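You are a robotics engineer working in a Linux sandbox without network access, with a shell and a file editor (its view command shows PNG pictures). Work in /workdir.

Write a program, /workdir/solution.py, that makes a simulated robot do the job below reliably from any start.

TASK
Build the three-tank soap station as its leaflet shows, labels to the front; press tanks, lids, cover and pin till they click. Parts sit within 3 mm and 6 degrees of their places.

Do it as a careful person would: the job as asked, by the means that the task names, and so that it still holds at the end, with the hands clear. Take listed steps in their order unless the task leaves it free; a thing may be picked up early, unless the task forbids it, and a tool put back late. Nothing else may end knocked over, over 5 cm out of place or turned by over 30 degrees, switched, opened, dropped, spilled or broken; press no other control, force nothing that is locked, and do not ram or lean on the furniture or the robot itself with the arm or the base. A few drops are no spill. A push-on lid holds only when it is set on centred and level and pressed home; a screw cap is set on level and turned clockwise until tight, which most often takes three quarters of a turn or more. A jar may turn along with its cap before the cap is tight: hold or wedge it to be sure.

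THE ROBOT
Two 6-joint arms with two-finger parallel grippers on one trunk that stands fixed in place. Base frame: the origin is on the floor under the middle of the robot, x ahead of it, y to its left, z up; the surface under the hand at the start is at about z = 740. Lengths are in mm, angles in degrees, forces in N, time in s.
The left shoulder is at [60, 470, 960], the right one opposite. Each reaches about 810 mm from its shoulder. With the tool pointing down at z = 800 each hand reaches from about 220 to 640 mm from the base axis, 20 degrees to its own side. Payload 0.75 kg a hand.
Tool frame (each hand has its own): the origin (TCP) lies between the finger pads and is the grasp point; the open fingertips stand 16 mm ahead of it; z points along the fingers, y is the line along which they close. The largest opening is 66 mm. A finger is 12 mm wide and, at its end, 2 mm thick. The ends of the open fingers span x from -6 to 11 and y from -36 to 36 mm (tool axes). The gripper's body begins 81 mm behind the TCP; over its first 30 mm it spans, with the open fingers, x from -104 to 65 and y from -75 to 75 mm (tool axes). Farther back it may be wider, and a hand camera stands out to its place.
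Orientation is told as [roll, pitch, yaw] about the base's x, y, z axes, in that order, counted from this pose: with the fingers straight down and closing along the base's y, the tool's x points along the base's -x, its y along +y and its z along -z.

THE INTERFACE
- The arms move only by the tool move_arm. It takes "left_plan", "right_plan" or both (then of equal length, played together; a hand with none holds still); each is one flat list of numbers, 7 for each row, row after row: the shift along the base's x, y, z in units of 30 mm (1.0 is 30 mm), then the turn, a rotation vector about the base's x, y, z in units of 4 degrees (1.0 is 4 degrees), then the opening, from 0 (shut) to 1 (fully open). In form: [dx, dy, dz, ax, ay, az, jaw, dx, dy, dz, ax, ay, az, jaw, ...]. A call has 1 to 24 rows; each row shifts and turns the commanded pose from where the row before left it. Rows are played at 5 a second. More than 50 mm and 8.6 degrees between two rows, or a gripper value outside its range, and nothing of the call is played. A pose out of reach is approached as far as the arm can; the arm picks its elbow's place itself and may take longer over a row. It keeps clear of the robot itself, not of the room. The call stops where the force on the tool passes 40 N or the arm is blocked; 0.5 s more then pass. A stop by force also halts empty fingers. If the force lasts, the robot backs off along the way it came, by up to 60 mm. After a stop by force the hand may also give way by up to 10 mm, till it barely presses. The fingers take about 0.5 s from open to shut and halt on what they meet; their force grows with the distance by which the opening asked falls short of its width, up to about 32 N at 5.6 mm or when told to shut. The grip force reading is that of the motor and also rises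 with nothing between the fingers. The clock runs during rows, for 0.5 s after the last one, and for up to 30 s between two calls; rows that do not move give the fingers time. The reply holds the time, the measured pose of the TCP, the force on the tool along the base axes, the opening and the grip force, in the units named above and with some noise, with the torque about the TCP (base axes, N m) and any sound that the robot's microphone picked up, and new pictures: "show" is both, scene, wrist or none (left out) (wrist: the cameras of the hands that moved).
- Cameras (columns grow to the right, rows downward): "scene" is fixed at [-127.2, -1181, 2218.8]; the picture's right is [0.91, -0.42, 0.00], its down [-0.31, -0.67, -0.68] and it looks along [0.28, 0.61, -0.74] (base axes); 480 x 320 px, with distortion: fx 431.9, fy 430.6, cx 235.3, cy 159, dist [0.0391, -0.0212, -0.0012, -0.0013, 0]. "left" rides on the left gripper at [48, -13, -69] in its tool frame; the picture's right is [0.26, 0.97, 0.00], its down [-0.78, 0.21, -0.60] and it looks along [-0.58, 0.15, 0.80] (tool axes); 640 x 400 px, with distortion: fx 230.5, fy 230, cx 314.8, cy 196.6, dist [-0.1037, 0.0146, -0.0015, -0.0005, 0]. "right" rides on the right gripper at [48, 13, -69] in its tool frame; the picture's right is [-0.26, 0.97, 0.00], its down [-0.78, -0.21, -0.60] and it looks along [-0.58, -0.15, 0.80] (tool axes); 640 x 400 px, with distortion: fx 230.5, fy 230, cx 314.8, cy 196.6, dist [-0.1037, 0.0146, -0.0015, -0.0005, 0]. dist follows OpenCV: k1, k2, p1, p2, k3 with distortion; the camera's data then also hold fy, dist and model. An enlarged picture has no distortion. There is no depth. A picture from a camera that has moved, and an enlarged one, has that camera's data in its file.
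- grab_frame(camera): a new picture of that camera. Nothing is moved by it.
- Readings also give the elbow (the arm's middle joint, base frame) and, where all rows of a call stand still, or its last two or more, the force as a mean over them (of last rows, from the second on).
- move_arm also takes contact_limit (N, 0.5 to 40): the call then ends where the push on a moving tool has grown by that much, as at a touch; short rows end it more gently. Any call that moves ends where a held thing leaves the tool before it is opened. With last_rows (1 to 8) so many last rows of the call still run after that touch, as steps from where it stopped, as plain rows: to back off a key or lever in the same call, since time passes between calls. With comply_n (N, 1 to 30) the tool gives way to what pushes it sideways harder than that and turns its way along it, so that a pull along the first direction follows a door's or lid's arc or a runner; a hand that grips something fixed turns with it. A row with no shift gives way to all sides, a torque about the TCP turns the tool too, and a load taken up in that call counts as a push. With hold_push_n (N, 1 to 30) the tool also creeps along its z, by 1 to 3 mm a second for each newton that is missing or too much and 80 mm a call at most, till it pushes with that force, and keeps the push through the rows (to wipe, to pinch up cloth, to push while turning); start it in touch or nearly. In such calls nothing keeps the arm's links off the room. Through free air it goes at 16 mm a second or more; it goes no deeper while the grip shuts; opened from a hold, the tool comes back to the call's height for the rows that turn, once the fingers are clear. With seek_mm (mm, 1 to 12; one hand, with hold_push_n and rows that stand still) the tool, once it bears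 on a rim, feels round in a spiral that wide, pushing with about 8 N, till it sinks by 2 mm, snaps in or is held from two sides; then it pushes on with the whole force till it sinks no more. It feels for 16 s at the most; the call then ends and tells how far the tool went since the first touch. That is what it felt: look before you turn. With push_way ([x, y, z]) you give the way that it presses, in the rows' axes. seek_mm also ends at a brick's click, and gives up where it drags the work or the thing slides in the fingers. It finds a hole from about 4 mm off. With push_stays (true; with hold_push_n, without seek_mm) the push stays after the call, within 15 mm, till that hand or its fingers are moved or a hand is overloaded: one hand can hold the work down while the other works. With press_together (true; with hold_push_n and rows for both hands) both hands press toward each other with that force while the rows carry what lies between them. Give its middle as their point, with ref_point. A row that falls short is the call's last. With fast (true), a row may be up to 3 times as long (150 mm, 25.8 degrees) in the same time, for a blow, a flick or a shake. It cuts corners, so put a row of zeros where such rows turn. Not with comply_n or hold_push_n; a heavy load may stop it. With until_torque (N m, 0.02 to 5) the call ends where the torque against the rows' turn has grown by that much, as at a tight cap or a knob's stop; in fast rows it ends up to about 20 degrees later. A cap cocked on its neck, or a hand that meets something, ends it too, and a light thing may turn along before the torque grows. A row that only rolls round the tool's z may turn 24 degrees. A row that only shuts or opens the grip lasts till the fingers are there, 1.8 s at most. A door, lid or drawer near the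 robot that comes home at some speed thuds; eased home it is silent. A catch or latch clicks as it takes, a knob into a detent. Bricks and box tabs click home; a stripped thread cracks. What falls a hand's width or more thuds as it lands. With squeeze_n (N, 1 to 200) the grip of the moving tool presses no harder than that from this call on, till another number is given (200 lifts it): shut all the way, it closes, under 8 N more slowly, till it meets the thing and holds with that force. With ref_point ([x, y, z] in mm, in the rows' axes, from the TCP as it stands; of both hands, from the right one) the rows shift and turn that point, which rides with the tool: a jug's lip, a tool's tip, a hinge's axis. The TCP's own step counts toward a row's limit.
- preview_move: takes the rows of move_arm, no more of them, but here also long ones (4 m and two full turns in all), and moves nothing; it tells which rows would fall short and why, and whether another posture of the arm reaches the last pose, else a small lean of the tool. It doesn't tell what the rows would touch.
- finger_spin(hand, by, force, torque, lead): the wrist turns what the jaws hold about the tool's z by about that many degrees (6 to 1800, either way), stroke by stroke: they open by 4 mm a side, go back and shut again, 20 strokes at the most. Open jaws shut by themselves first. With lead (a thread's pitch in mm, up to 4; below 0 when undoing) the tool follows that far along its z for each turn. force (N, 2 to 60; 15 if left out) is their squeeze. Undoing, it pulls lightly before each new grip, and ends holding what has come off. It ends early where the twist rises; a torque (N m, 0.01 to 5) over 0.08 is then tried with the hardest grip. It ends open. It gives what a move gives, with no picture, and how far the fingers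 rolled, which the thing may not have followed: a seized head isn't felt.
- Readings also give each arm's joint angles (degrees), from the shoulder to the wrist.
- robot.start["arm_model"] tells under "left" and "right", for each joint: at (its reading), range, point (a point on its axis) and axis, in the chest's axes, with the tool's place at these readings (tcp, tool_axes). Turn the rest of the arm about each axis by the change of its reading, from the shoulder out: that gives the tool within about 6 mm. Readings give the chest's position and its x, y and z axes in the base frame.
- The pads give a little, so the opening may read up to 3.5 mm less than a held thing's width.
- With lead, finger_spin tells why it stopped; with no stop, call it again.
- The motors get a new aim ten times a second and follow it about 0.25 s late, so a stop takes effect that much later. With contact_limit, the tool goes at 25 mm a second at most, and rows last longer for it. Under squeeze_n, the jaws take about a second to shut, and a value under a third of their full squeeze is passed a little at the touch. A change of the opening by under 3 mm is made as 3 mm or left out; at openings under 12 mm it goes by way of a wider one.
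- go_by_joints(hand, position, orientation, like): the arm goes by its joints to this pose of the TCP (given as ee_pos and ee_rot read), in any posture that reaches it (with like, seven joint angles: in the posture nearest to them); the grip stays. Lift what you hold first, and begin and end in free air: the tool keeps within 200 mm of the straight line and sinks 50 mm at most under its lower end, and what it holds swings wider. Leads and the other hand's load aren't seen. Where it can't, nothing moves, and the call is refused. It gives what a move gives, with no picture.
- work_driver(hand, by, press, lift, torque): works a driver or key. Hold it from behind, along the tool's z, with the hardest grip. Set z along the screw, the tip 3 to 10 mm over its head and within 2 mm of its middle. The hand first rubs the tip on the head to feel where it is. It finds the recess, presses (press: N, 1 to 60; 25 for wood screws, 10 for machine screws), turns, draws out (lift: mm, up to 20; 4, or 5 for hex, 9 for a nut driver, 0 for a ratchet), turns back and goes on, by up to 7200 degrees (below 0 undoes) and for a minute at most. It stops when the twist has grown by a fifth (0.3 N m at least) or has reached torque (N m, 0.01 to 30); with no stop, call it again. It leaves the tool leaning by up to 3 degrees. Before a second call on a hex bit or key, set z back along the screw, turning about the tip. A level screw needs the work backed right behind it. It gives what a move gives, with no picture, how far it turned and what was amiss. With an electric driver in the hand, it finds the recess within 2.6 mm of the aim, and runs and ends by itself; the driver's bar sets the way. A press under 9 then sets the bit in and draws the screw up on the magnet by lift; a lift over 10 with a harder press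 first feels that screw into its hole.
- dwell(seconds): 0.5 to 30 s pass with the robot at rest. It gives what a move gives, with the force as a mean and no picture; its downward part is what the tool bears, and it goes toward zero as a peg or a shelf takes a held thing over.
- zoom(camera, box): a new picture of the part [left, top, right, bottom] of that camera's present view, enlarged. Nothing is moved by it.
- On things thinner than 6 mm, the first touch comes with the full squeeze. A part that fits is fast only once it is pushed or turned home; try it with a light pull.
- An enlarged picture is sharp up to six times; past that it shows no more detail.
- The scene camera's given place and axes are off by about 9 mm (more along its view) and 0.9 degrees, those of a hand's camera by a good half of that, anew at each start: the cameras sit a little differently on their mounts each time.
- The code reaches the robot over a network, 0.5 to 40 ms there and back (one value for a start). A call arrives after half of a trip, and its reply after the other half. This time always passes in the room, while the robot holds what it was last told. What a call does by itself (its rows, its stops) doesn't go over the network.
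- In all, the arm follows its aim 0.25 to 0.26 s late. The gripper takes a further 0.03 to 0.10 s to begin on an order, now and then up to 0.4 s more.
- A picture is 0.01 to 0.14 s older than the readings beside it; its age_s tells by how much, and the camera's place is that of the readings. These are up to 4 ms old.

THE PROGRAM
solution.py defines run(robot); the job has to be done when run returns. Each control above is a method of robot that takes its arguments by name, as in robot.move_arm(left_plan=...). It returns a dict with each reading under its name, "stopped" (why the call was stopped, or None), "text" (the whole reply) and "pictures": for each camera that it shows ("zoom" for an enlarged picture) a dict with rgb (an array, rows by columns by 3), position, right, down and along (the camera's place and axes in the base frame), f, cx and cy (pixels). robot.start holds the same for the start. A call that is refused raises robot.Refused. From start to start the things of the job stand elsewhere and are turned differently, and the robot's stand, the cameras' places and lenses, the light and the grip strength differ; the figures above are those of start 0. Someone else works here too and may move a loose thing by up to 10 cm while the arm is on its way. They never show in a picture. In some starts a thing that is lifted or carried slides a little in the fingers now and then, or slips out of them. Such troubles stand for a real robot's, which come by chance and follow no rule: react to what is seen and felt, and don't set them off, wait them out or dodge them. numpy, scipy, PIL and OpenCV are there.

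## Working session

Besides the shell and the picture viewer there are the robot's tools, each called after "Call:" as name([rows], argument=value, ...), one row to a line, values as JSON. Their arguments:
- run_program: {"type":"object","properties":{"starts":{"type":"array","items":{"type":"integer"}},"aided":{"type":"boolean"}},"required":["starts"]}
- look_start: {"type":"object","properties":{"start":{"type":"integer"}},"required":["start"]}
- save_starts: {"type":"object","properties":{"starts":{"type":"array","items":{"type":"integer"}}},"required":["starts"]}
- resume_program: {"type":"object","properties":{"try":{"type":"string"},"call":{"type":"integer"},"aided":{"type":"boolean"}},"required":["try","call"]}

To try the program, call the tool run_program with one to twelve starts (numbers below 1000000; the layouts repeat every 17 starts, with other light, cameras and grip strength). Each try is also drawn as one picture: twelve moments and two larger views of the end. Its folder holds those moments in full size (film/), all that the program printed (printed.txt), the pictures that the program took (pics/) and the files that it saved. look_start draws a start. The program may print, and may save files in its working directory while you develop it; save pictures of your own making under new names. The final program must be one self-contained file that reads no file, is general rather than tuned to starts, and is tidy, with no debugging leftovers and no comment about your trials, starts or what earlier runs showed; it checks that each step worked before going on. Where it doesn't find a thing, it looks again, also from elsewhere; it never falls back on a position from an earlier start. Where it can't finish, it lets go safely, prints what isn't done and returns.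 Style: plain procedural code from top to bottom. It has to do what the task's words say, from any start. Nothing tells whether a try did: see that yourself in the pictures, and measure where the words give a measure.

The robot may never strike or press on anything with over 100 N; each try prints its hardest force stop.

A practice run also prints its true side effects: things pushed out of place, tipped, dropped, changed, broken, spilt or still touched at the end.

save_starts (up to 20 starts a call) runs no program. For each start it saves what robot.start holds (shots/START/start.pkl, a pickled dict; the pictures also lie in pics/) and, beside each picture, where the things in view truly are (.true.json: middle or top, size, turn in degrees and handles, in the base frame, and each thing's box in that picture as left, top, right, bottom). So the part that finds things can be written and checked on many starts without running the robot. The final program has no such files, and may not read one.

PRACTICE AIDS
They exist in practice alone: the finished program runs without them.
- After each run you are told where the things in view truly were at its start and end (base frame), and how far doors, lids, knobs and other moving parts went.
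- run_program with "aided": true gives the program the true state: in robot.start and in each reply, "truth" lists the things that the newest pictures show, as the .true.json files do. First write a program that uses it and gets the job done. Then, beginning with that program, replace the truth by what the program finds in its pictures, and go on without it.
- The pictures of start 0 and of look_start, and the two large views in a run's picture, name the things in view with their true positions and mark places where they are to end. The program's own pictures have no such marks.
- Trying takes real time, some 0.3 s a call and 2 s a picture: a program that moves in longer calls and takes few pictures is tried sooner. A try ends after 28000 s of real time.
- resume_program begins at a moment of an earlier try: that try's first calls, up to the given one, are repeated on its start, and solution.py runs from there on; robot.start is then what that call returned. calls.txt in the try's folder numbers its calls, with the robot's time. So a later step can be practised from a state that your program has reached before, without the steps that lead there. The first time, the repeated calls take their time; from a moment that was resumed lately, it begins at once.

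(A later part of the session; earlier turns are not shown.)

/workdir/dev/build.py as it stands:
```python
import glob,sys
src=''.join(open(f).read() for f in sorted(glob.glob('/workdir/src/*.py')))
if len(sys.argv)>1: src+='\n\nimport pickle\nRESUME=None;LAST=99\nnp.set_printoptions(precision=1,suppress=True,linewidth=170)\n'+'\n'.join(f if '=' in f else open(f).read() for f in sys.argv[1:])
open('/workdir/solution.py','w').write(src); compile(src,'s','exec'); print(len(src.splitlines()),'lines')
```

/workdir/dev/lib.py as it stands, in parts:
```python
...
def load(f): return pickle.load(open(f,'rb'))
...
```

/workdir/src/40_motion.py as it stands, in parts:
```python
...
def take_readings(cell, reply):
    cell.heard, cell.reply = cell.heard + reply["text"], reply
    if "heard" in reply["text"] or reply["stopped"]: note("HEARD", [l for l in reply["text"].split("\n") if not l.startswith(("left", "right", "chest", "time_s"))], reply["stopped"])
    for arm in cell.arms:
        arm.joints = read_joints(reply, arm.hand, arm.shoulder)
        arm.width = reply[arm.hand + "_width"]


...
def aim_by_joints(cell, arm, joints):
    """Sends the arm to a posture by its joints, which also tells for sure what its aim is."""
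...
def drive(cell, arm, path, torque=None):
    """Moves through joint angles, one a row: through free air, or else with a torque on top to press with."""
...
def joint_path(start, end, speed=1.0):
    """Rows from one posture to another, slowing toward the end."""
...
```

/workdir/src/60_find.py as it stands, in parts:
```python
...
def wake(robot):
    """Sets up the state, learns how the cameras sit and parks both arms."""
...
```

```bash
cd /workdir && awk '$1>=457 && $1<=473' runs/021_start4/log.txt | cut -c1-220 | head -30; for r in runs/01[5-9]* runs/02[01]*; do awk -v r=$r '/   drive/{s=$0; gsub(/[\[\]]/," ",s); n=split(s,a," "); if (sqrt(a[4]^2+a[5]^2+a[6]^2)>25) print r, $0}' $r/log.txt; done | cut -c1-200 | head -40
```

```text
457 stand right 0.0 0 [0. 0. 0. 0. 0. 0.] [0.6 0.7 0.7 0.1 0.1 0.1]
457 board right 0.7 272 [-1.5 -3.1 -1.6 -0.2  0.2  0.1] [0.5 0.7 0.7 0.1 0.1 0.1]
457 take soap pump 0.0 0 [0. 0. 0. 0. 0. 0.]
457 TROUBLE the soap pump does not lie as it did
457 CHECKPOINT soap pump
458    drive 15 [-174.5   96.2   -1.1] [-0.2 -6.3  0.9] [-182 -204  287  -67 -383  737] [  2196   4285  -8225   1561   8022 -11508] [  7 207  90  17  75  23]
461    drive 14 [-159.7   68.5    7.3] [2.8 5.9 5.6] [-132 -252  544 -188 -446 -331] [ 1321  2511 -5428  1883  4457  3313] [ 33 212 122  21  75  50]
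462    drive 16 [-239.6  127.3  -11.6] [ 1.6 -4.8  2.9] [-459 -319  558  509 -529   -5] [ 4587  3195 -5585 -5092  5290    80] [ 33 160  65  21  75  50]
463    drive 9 [-226.7   78.3  -17.2] [ 2.2 -4.7  1.5] [-325 -115  131  228 -190 -163] [ 3248  1145 -1303 -2278  1898  1631] [ 45 190  98  75  75  50]
464    drive 10 [-208.3   71.4  -15.1] [ 2.  -3.9  2.7] [-274 -210  325  135 -340  227] [ 2737  2103 -3259 -1353  3409 -2271] [ 51 207 115  75  75  75]
464 TROUBLE the soap pump is not where it seemed to be
464 CHECKPOINT soap pump
466    drive 31 [-130.    41.8 -135. ] [ 1.7  6.8 -1.2] [-165 -571  741   -9 -548 1908] [  1106   1585   -174   1675      7 -13264] [ 55 212 126  75  75  75]
467 stand right 0.0 0 [0. 0. 0. 0. 0. 0.] [0.5 0.7 0.6 0.1 0.1 0.1]
467 board right 0.53 236 [-0.3 -0.7 -0.3 -0.1  0.   0.1] [0.5 0.7 0.6 0.1 0.1 0.1]
469    drive 31 [-144.8   60.2  -68.9] [-3.8 -3.5  0.3] [-591 -144   68  535   28  782] [ 2115  -732  2273   -34 -1971 -6773] [ 55 212 130  75  75  75]
470 stand right 0.09 136 [-0.2  0.1 -0.1 -0.   0.   0. ] [0.6 0.7 0.6 0.1 0.1 0.1]
470 board right 0.56 586 [-0.4 -0.3 -0.7 -0.1  0.1  0.1] [0.6 0.6 0.6 0.1 0.1 0.1]
472    drive 18 [-165.9  -47.  -143.4] [-0.6 -5.1 -0.3] [ 223  333 -792 -682  536 -125] [  750 -2512  6792  1908 -5307  1074] [ 55 212 138  75  75  75]
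473 stand right 0.0 0 [0. 0. 0. 0. 0. 0.] [0.6 0.7 0.6 0.1 0.1 0.1]
473 board right 0.68 438 [-0.1 -0.2  0.3  0.  -0.  -0. ] [0.5 0.7 0.6 0.1 0.1 0.1]
473 soap pump [445.1 -50.8 756. ] 1152 0.31 6 84 72
473 soap pump [705.  379.7 756. ] 768 0.09 -17 117 81
473 soap pump [411.1 -84.9 756. ] 464 0.21 -1 55 21
473 soap pump [435.5 275.  756. ] 784 0.38 7 48 82
473 soap pump [270.   28.7 756. ] 448 0.11 -41 313 71
473 soap pump [272.5 241.1 756. ] 528 0.15 -12 137 77
runs/021_start4 175    drive 7 [ -4.9  -6.1 -38. ] [ 3.9  7.3 -7.5] [ -1 -35   2  -4   3  10] [  9 305 -36 -22  88 -24] [ 19 112  48  23  20  21]
runs/021_start4 178    drive 36 [ 3.   6.2 31.6] [-4.6 -4.8  1. ] [-201 -267  424  110  263 1146] [  95 -295 -222 -386  280  462] [ 19 116  42  22  18  23]
runs/021_start4 212    drive 20 [ -6.3 -12.7 -21.3] [-1.4 -4.8  1.5] [  94  -11  229 -989   56  238] [ -50 -108  293  279 -436 -398] [ 15 130  29  42  11  36]
runs/021_start4 215    drive 9 [-12.1   1.6 -22.6] [-13.4  -6.7   6. ] [ -61   57 -109  -61   -3   14] [  53  -39  172  277 -470 -369] [ 15 136  33  42  11  36]
runs/021_start4 395    drive 15 [ -5.5 -11.   49.1] [-5.  -4.  -1.2] [ 182   44  -63 -395   31 -214] [ -117   158 -1331   261  1145  -115] [ 55 119  25  36  74  39]
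runs/021_start4 397    drive 4 [ -6.4 -11.4  54.4] [ 1.   1.8 -0.6] [  13  -15  132  -28 -117   12] [ -119   186 -1493   272  1254  -108] [ 55 115  21  36  74  39]
runs/021_start4 400    drive 28 [190.8  -2.3   2.4] [8.  7.9 2.7] [ 209 -506  890 -100 -409 2115] [ -2214   3034  -5021   1643   2250 -18732] [ 55 174  80  45  75  44]
runs/021_start4 404    drive 38 [ 61.4  32.1 -47.8] [-7.2 -1.  -0.3] [-295 -232  476  537 -124 1288] [  -21  1864 -1621   737   389 -5930] [ 55 183  89  45  75  48]
runs/021_start4 408    drive 52 [-66.   49.7 -38.3] [-3.2 -3.7 -0.4] [ 333   36 -384 -582  254 -312] [  269  2207 -3262  1826  2790 -5964] [ 55 170  76  45  75  48]
runs/021_start4 411    drive 34 [ -84.1  292.2 -161.3] [3.5 3.9 1.1] [-599 -809  903 -104 -381 1495] [ 6450   531  2827  -134 -3865 -5517] [ 55 166  72  49  75  52]
runs/021_start4 416    drive 20 [-154.9  417.4 -231.7] [ 1.1  6.  -0.7] [-647  -52 -284   14  387  550] [ 8551  3084  1424  -291 -4220 -8980] [ 55 181  57  49  71  55]
runs/021_start4 420    drive 28 [-160.8  171.5 -104.6] [2.3 2.2 0.7] [-855 -307 -144   29  423  898] [ 8810 -2808  3747 -2324  -621  1832] [ 55 181  89  49  75  58]
runs/021_start4 439    drive 39 [-151.9  166.5 -121.4] [-2.  -1.2  0.6] [-883  283 -377  233   60 -184] [ 7059 -2826  3950 -1301 -1335   -66] [ 55 177  94  66  75  55]
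runs/021_start4 456    drive 19 [-107.4   43.9   13.3] [-0.5 -8.   0.6] [ 127  963 -510 -609 -212 -167] [  888   512 -2403  3835  2326 -7205] [  7 212  94  12  75  29]
runs/021_start4 458    drive 15 [-174.5   96.2   -1.1] [-0.2 -6.3  0.9] [-182 -204  287  -67 -383  737] [  2196   4285  -8225   1561   8022 -11508] [  7 207  90  17  75  23]
runs/021_start4 461    drive 14 [-159.7   68.5    7.3] [2.8 5.9 5.6] [-132 -252  544 -188 -446 -331] [ 1321  2511 -5428  1883  4457  3313] [ 33 212 122  21  75  50]
runs/021_start4 462    drive 16 [-239.6  127.3  -11.6] [ 1.6 -4.8  2.9] [-459 -319  558  509 -529   -5] [ 4587  3195 -5585 -5092  5290    80] [ 33 160  65  21  75  50]
runs/021_start4 463    drive 9 [-226.7   78.3  -17.2] [ 2.2 -4.7  1.5] [-325 -115  131  228 -190 -163] [ 3248  1145 -1303 -2278  1898  1631] [ 45 190  98  75  75  50]
runs/021_start4 464    drive 10 [-208.3   71.4  -15.1] [ 2.  -3.9  2.7] [-274 -210  325  135 -340  227] [ 2737  2103 -3259 -1353  3409 -2271] [ 51 207 115  75  75  75]
runs/021_start4 466    drive 31 [-130.    41.8 -135. ] [ 1.7  6.8 -1.2] [-165 -571  741   -9 -548 1908] [  1106   1585   -174   1675      7 -13264] [ 55 212 126  75  75  75]
runs/021_start4 469    drive 31 [-144.8   60.2  -68.9] [-3.8 -3.5  0.3] [-591 -144   68  535   28  782] [ 2115  -732  2273   -34 -1971 -6773] [ 55 212 130  75  75  75]
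runs/021_start4 472    drive 18 [-165.9  -47.  -143.4] [-0.6 -5.1 -0.3] [ 223  333 -792 -682  536 -125] [  750 -2512  6792  1908 -5307  1074] [ 55 212 138  75  75  75]
runs/021_start4 475    drive 24 [-127.   446.8 -266.4] [1.6 4.1 0.8] [-822 -395  -54   59  424  632] [ 8332  3977   986  -458 -4876 -6210] [ 36 212 138  75  75  75]
runs/021_start4 480    drive 24 [-242.7  207.6 -138.9] [ 1.9 -3.  -3.1] [-833 -397 -101   46  488  621] [12700 -1186  3764 -2600   -16  7288] [ 55 212 138  75  75  75]
runs/021_start4 485    drive 45 [-331.1  333.5 -234.8] [-0.1 -0.5 -3.8] [-1270   119  -374   259     1  -728] [13181  2588  2515 -2915 -2615  4652] [ 55 208 138  75  75  70]
runs/021_start4 491    drive 53 [-200.1  144.2 -206. ] [1.2 4.3 0.5] [-1318  -257  -249   290   260  -465] [ 8970 -2382  5300 -1492 -1433  4058] [ 55 182 138  71  34  67]
runs/021_start4 494    drive 15 [-200.2  142.9 -206.6] [0.5 4.5 0.7] [-896  239 -531  149  142 -405] [ 8958 -2391  5314 -1490 -1418  4044] [ 29 187 138  68  34  75]
runs/021_start4 497    drive 15 [-200.2  142.7 -206.7] [1.8 4.8 0.7] [-896  240 -532  149  142 -404] [ 8957 -2399  5318 -1491 -1417  4034] [ 55 190 138  75  58  75]
runs/021_start4 503    drive 15 [-200.1  142.5 -206.7] [1.2 3.3 0.4] [-895  242 -533  149  142 -403] [ 8953 -2419  5326 -1492 -1419  4030] [ 55 193 138  75  70  75]
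```

View /workdir/runs/021_start4/film/10_910s.png

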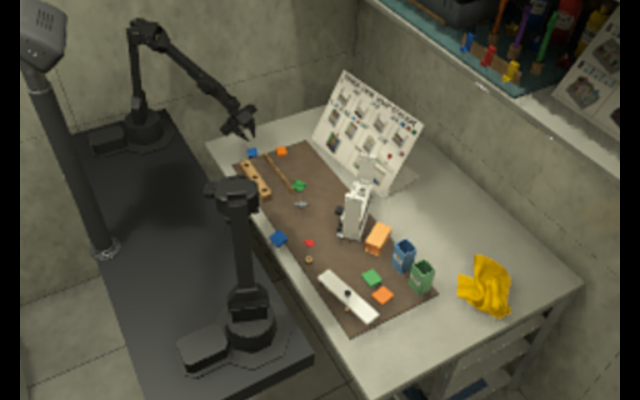

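```bash
cd /workdir && awk '$1>=381 && $1<=400' runs/021_start4/log.txt | cut -c1-220 | head -30; sed -n 386,400p runs/021_start4/calls.txt; python3 - <<'EOF'
import pickle
st=pickle.load(open('/workdir/shots/0/start.pkl','rb'))
print(st['arm_model']['right'])
EOF
```

```text
381 stand left 0.46 1302 [ 0.8 -0.   1.1  0.  -0.2  0. ] [0.7 0.6 0.6 0.1 0.1 0.3]
381 seat soap pump 0.1 454 -65 [ 5.3  2.5 27.9 -1.2 -2.6 -0.4] [ 1.8 -0.8 -0.5]
383    drive 36 [ 0.9  1.9 -5.5] [-9.   4.8  2.5] [  250   -19    73 -1114   -40  -717] [  -2   20   15  117  -49 -141] [37 40 39 39 38 15]
385 stand left 0.47 1870 [-1.1 -0.1 -0.8 -0.  -0.   0.1] [0.7 0.5 0.6 0.1 0.1 0.2]
385 seat soap pump 0.15 180 -17 [11.5  3.2 25.2  0.7 -3.3 -1.2] [ 0.4 -1.6 -1.3]
385 TROUBLE the soap pump does not sit in its place
385 CHECKPOINT soap pump
386    drive 23 [-5.5  3.  -8.8] [ 4.  -0.1  2.3] [ 445 -810  530  615  440 1009] [  -8  -70  212  129  -74 -126] [37 39 41 39 38 15]
387    drive 19 [ 2.  -9.6 -9. ] [-8.1 -4.7 -0.1] [ 395  622 -402  152 -338  -56] [-73  84 -36 -78 135 515] [ 55 135  36  34  58  39]
390    drive 42 [ 3.8 -4.9 -3.2] [-3.1 -4.6 -0.1] [  275   149  -147  -633   201 -1611] [-111  343 -751  359  509 -245] [ 55 126  32  36  74  39]
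391 inspect soap pump 2 0.0 0 0 0
393    drive 23 [ 2.3 -6.3  8.8] [-1.5 -1.2  0.8] [-268  -91   27  634  -77  248] [-140  253 -636  214  604  460] [ 55 122  28  36  74  39]
394 inspect soap pump 3 0.26 2 0 99
395    drive 15 [ -5.5 -11.   49.1] [-5.  -4.  -1.2] [ 182   44  -63 -395   31 -214] [ -117   158 -1331   261  1145  -115] [ 55 119  25  36  74  39]
396 inspect soap pump 4 0.0 0 0 0
397    drive 4 [ -6.4 -11.4  54.4] [ 1.   1.8 -0.6] [  13  -15  132  -28 -117   12] [ -119   186 -1493   272  1254  -108] [ 55 115  21  36  74  39]
398 inspect soap pump 5 0.24 0 0 80
398 TROUBLE the soap pump is not where it seemed to be
398 CHECKPOINT soap pump
400    drive 28 [190.8  -2.3   2.4] [8.  7.9 2.7] [ 209 -506  890 -100 -409 2115] [ -2214   3034  -5021   1643   2250 -18732] [ 55 174  80  45  75  44]
386 739.5 s move_arm
387 743.9 s move_arm
388 743.9 s zoom
389 749.4 s move_arm
390 754.0 s move_arm
391 754.0 s zoom
392 759.7 s move_arm
393 760.5 s move_arm
394 760.6 s zoom
395 764.1 s move_arm
396 764.2 s zoom
397 765.5 s move_arm
398 765.6 s zoom
399 766.9 s move_arm
400 768.5 s move_arm
{'at': [51.17, 13.23, 0.0, 79.81, 0.12, 87.67, 51.02], 'range': [[-175.0, 175.0], [-104.0, 70.0], [0.0, 0.0], [2.0, 178.0], [-175.0, 175.0], [-105.0, 126.0], [-175.0, 175.0]], 'point': [[60.0, -470.0, -48.1], [60.0, -470.0, 0.0], [60.0, -470.0, 0.0], [139.4, -371.3, 278.4], [264.6, -215.8, 267.8], [327.2, -138.0, 262.4], [326.2, -138.9, 157.7]], 'axis': [[0.0, 0.0, 1.0], [-0.779, 0.627, 0.0], [0.0, 0.0, 0.0], [-0.779, 0.627, 0.0], [0.6261, 0.7779, -0.0532], [-0.7789, 0.6271, 0.0021], [-0.0096, -0.0085, -0.9999]], 'slides': [False, False, False, False, False, False, False], 'tcp': [325.4, -139.7, 62.7], 'tool_axes': [[-1.0, -0.0017, 0.0088], [-0.0017, 1.0, -0.0084], [-0.0088, -0.0085, -0.9999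]]}
```

```bash
cd /workdir && cat > dev/t_stop.py <<'EOF'
def run(robot):
    cell=wake(robot); arm=cell.arms[1]
    def show(tag,r): print(tag, r['time_s'], r['right_ee_pos'], r['right_joint angles'], r['stopped'], [l for l in r['text'].split('\n') if not l.startswith(('left','right','chest','time_s'))], [k for k in r if not k.startswith(('left','right','chest','time_s'))])
    goal=np.array([0,30,40,0,60,0.])
    drive(cell,arm,joint_path(arm.joints,goal)); show('over',cell.reply)
    r=robot.move_arm(right_plan=[.5,0,0,0,0,0,1]*6); take_readings(cell,r); show('out',r)
    r=robot.move_arm(right_plan=[-.5,0,0,0,0,0,1]*6); take_readings(cell,r); show('back',r)
    aim_by_joints(cell,arm,goal); show('sync',cell.reply)
    goal=np.array([0,20,70,0,12,0.])
    drive(cell,arm,joint_path(arm.joints,goal)); show('straight',cell.reply)
    goal=np.array([0,20,70,100,12,-100.])
    drive(cell,arm,joint_path(arm.joints,goal)); show('swing',cell.reply)
    goal=np.array([0,20,70,-160,40,160.])
    drive(cell,arm,joint_path(arm.joints,goal)); show('swing',cell.reply)
    goal=np.array([0,20,70,0,60,0.])
    drive(cell,arm,joint_path(arm.joints,goal)); show('swing',cell.reply)
    r=robot.move_arm(right_plan=[0,0,0,0,0,2,1]*24); take_readings(cell,r); show('roll',r)
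    r=robot.move_arm(right_plan=[0,0,0,0,0,-2,1]*24); take_readings(cell,r); show('roll back',r)
EOF
python3 dev/build.py dev/dbg.py dev/t_stop.py
```

```text
2299 lines
```

Call:
run_program(starts=[0], aided=true)

```text
start 0: the program ran to its end; ended at 35 s after 14 calls; force stops 0; side effects: none; picture: runs/023_start0/film.png
truly, at the start (base frame, mm): drip pan middle [532.0, 196.0, 758.0], turned -83.0 degrees; pump unit middle [295.0, 305.0, 778.0], turned -90.0 degrees; green push plate middle [383.0, 103.0, 771.0], turned 71.0 degrees; pump unit middle [343.0, 286.0, 776.0], turned -89.0 degrees; orange push plate middle [383.0, 310.0, 772.0], turned -90.0 degrees; pump unit middle [329.0, 155.0, 776.0], turned -94.0 degrees; blue push plate middle [418.0, 220.0, 768.0], turned 157.0 degrees; soap tank middle [530.0, -469.0, 774.0], turned 152.0 degrees; soap lid middle [425.0, -330.0, 758.0], turned -90.0 degrees; lotion tank middle [540.0, -240.0, 799.0], turned -90.0 degrees; lotion lid middle [408.0, -415.0, 758.0], turned 35.0 degrees; gel tank middle [540.0, -330.0, 799.0], turned -90.0 degrees; gel lid middle [340.0, -178.0, 758.0], turned 74.0 degrees; top cover middle [315.0, -330.0, 772.0], turned -90.0 degrees; lock pin middle [399.0, -226.0, 756.0], turned 41.0 degrees; tank stand middle [445.0, -50.0, 850.0], turned -90.0 degrees
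truly, at the end (base frame, mm): drip pan middle [532.0, 196.0, 758.0], turned -83.0 degrees; pump unit middle [295.0, 305.0, 778.0], turned -90.0 degrees; green push plate middle [383.0, 103.0, 771.0], turned 71.0 degrees; pump unit middle [343.0, 286.0, 776.0], turned -89.0 degrees; orange push plate middle [383.0, 310.0, 772.0], turned -90.0 degrees; pump unit middle [329.0, 155.0, 776.0], turned -94.0 degrees; blue push plate middle [418.0, 220.0, 768.0], turned 157.0 degrees; soap tank middle [530.0, -469.0, 774.0], turned 152.0 degrees; soap lid middle [425.0, -330.0, 758.0], turned -90.0 degrees; lotion tank middle [540.0, -240.0, 799.0], turned -90.0 degrees; lotion lid middle [408.0, -415.0, 758.0], turned 35.0 degrees; gel tank middle [540.0, -330.0, 799.0], turned -90.0 degrees; gel lid middle [340.0, -178.0, 758.0], turned 74.0 degrees; top cover middle [315.0, -330.0, 772.0], turned -90.0 degrees; lock pin middle [399.0, -226.0, 756.0], turned 41.0 degrees; microfibre cloth middle [709.0, -533.0, 760.0], its own corners [[682.0, -433.0, 743.0], [689.0, -573.0, 742.0], [677.0, -626.0, 767.0], [800.0, -421.0, 742.0]], 31% lying open
over 7.7 [700.9, -469.4, 1147.0] [0.0, 31.4, 0.0, 40.2, 0.2, 60.1, -0.1] None [] ['stopped', 'text', 'truth', 'pictures']
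out 8.6 [725.8, -469.0, 1138.1] [0.0, 45.3, 0.0, 16.0, 0.2, 71.1, 0.0] None [] ['stopped', 'text', 'truth', 'pictures']
back 10.3 [639.6, -468.7, 1131.0] [0.1, 15.1, 0.0, 68.5, 0.2, 49.5, -0.1] None [] ['stopped', 'text', 'truth', 'pictures']
sync 11.6 [697.1, -468.3, 1152.9] [0.1, 30.3, 0.0, 41.1, 0.3, 59.9, -0.2] None [] ['stopped', 'text', 'truth', 'pictures']
straight 13.5 [716.0, -469.5, 1172.9] [0.0, 20.6, 0.0, 69.9, 0.4, 12.3, -0.5] None [] ['stopped', 'text', 'truth', 'pictures']
swing 15.3 [714.5, -430.5, 1226.0] [0.0, 20.1, 0.0, 70.1, 99.6, 11.5, -99.9] None [] ['stopped', 'text', 'truth', 'pictures']
swing 21.8 [673.0, -516.0, 1338.2] [-0.1, 20.0, 0.0, 70.3, -159.5, 39.6, 160.0] None [] ['stopped', 'text', 'truth', 'pictures']
swing 27.9 [617.9, -469.6, 1047.6] [0.0, 19.9, 0.0, 70.2, 0.0, 59.9, -0.1] None [] ['stopped', 'text', 'truth', 'pictures']
roll 30.5 [616.0, -468.6, 1047.8] [-10.5, 51.1, 0.0, 15.9, 33.1, 109.8, -73.9] None [] ['stopped', 'text', 'truth', 'pictures']
roll back 35.0 [615.2, -469.5, 1056.7] [10.7, 51.5, 0.0, 13.4, -33.5, 110.7, 74.4] None [] ['stopped', 'text', 'truth', 'pictures']
```

```bash
cd /workdir && cat runs/023_start0/printed.txt; cat runs/023_start0/log.txt
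```

```text
over 7.7 [700.9, -469.4, 1147.0] [0.0, 31.4, 0.0, 40.2, 0.2, 60.1, -0.1] None [] ['stopped', 'text', 'truth', 'pictures']
out 8.6 [725.8, -469.0, 1138.1] [0.0, 45.3, 0.0, 16.0, 0.2, 71.1, 0.0] None [] ['stopped', 'text', 'truth', 'pictures']
back 10.3 [639.6, -468.7, 1131.0] [0.1, 15.1, 0.0, 68.5, 0.2, 49.5, -0.1] None [] ['stopped', 'text', 'truth', 'pictures']
sync 11.6 [697.1, -468.3, 1152.9] [0.1, 30.3, 0.0, 41.1, 0.3, 59.9, -0.2] None [] ['stopped', 'text', 'truth', 'pictures']
straight 13.5 [716.0, -469.5, 1172.9] [0.0, 20.6, 0.0, 69.9, 0.4, 12.3, -0.5] None [] ['stopped', 'text', 'truth', 'pictures']
swing 15.3 [714.5, -430.5, 1226.0] [0.0, 20.1, 0.0, 70.1, 99.6, 11.5, -99.9] None [] ['stopped', 'text', 'truth', 'pictures']
swing 21.8 [673.0, -516.0, 1338.2] [-0.1, 20.0, 0.0, 70.3, -159.5, 39.6, 160.0] None [] ['stopped', 'text', 'truth', 'pictures']
swing 27.9 [617.9, -469.6, 1047.6] [0.0, 19.9, 0.0, 70.2, 0.0, 59.9, -0.1] None [] ['stopped', 'text', 'truth', 'pictures']
roll 30.5 [616.0, -468.6, 1047.8] [-10.5, 51.1, 0.0, 15.9, 33.1, 109.8, -73.9] None [] ['stopped', 'text', 'truth', 'pictures']
roll back 35.0 [615.2, -469.5, 1056.7] [10.7, 51.5, 0.0, 13.4, -33.5, 110.7, 74.4] None [] ['stopped', 'text', 'truth', 'pictures']
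0    drive 14 [  4.1   0.6 -17. ] [-10.5  -1.5  -4.9] [ 118  536 -646    1 -255    0] [  0 134  23  20  14   0] [22 85 55 30 30 30]
0    lag right 64.36 -0.0 31.34 40.23 0.2 60.14 0.0 0.22 -0.49 -0.78 -0.2 -0.44 -0.0 1.0 1.0 -1.0 0.0 -1.0 0.0
0    drive 7 [ 1.8  0.5 -6.9] [9.1 0.4 1.8] [  -1 -102  289   -3 -479    2] [  1  53  -2  44  31 -46] [22 80 56 30 31 30]
0    lag right 47.63 0.01 20.53 69.98 0.44 12.31 -0.46 -0.01 -2.6 0.35 -0.44 -0.75 0.46 -0.0 -1.0 1.0 -0.0 -1.0 0.0
0    drive 6 [ 0.4 -1.4 -2.5] [ 3.1  0.1 -0.9] [   0   -5    0  996   -3 -995] [  3   0  23 -34 -53  13] [ 22 102  57  30  32  30]
0    lag right 99.41 0.03 20.0 70.23 99.66 11.47 -99.87 -0.02 -2.58 -0.45 0.64 0.22 -0.43 -0.0 -1.0 0.0 1.0 -0.0 -1.0
0    drive 27 [ 1.1 -2.1 -3.7] [1.7 0.2 1.3] [    0     0    -2 -2597   285  2599] [-13  -5  38  46 -35   1] [ 22 102  57  32  32  31]
0    lag right 259.88 -0.13 19.95 70.38 -159.54 39.65 160.01 0.14 -1.46 -0.6 -0.48 0.4 0.18 -0.0 0.0 -0.0 -1.0 1.0 1.0
0    drive 25 [-0.9  0.4 -0.8] [ 3.9 -0.3  0.7] [    1     0    -4  1595   203 -1600] [  3 -11  29   4  -6  -8] [ 22 102  57  41  36  31]
0    lag right 160.09 0.03 19.89 70.29 0.04 59.94 -0.08 -0.03 -1.34 -0.49 0.33 0.31 -0.35 0.0 0.0 -0.0 1.0 1.0 -1.0
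```

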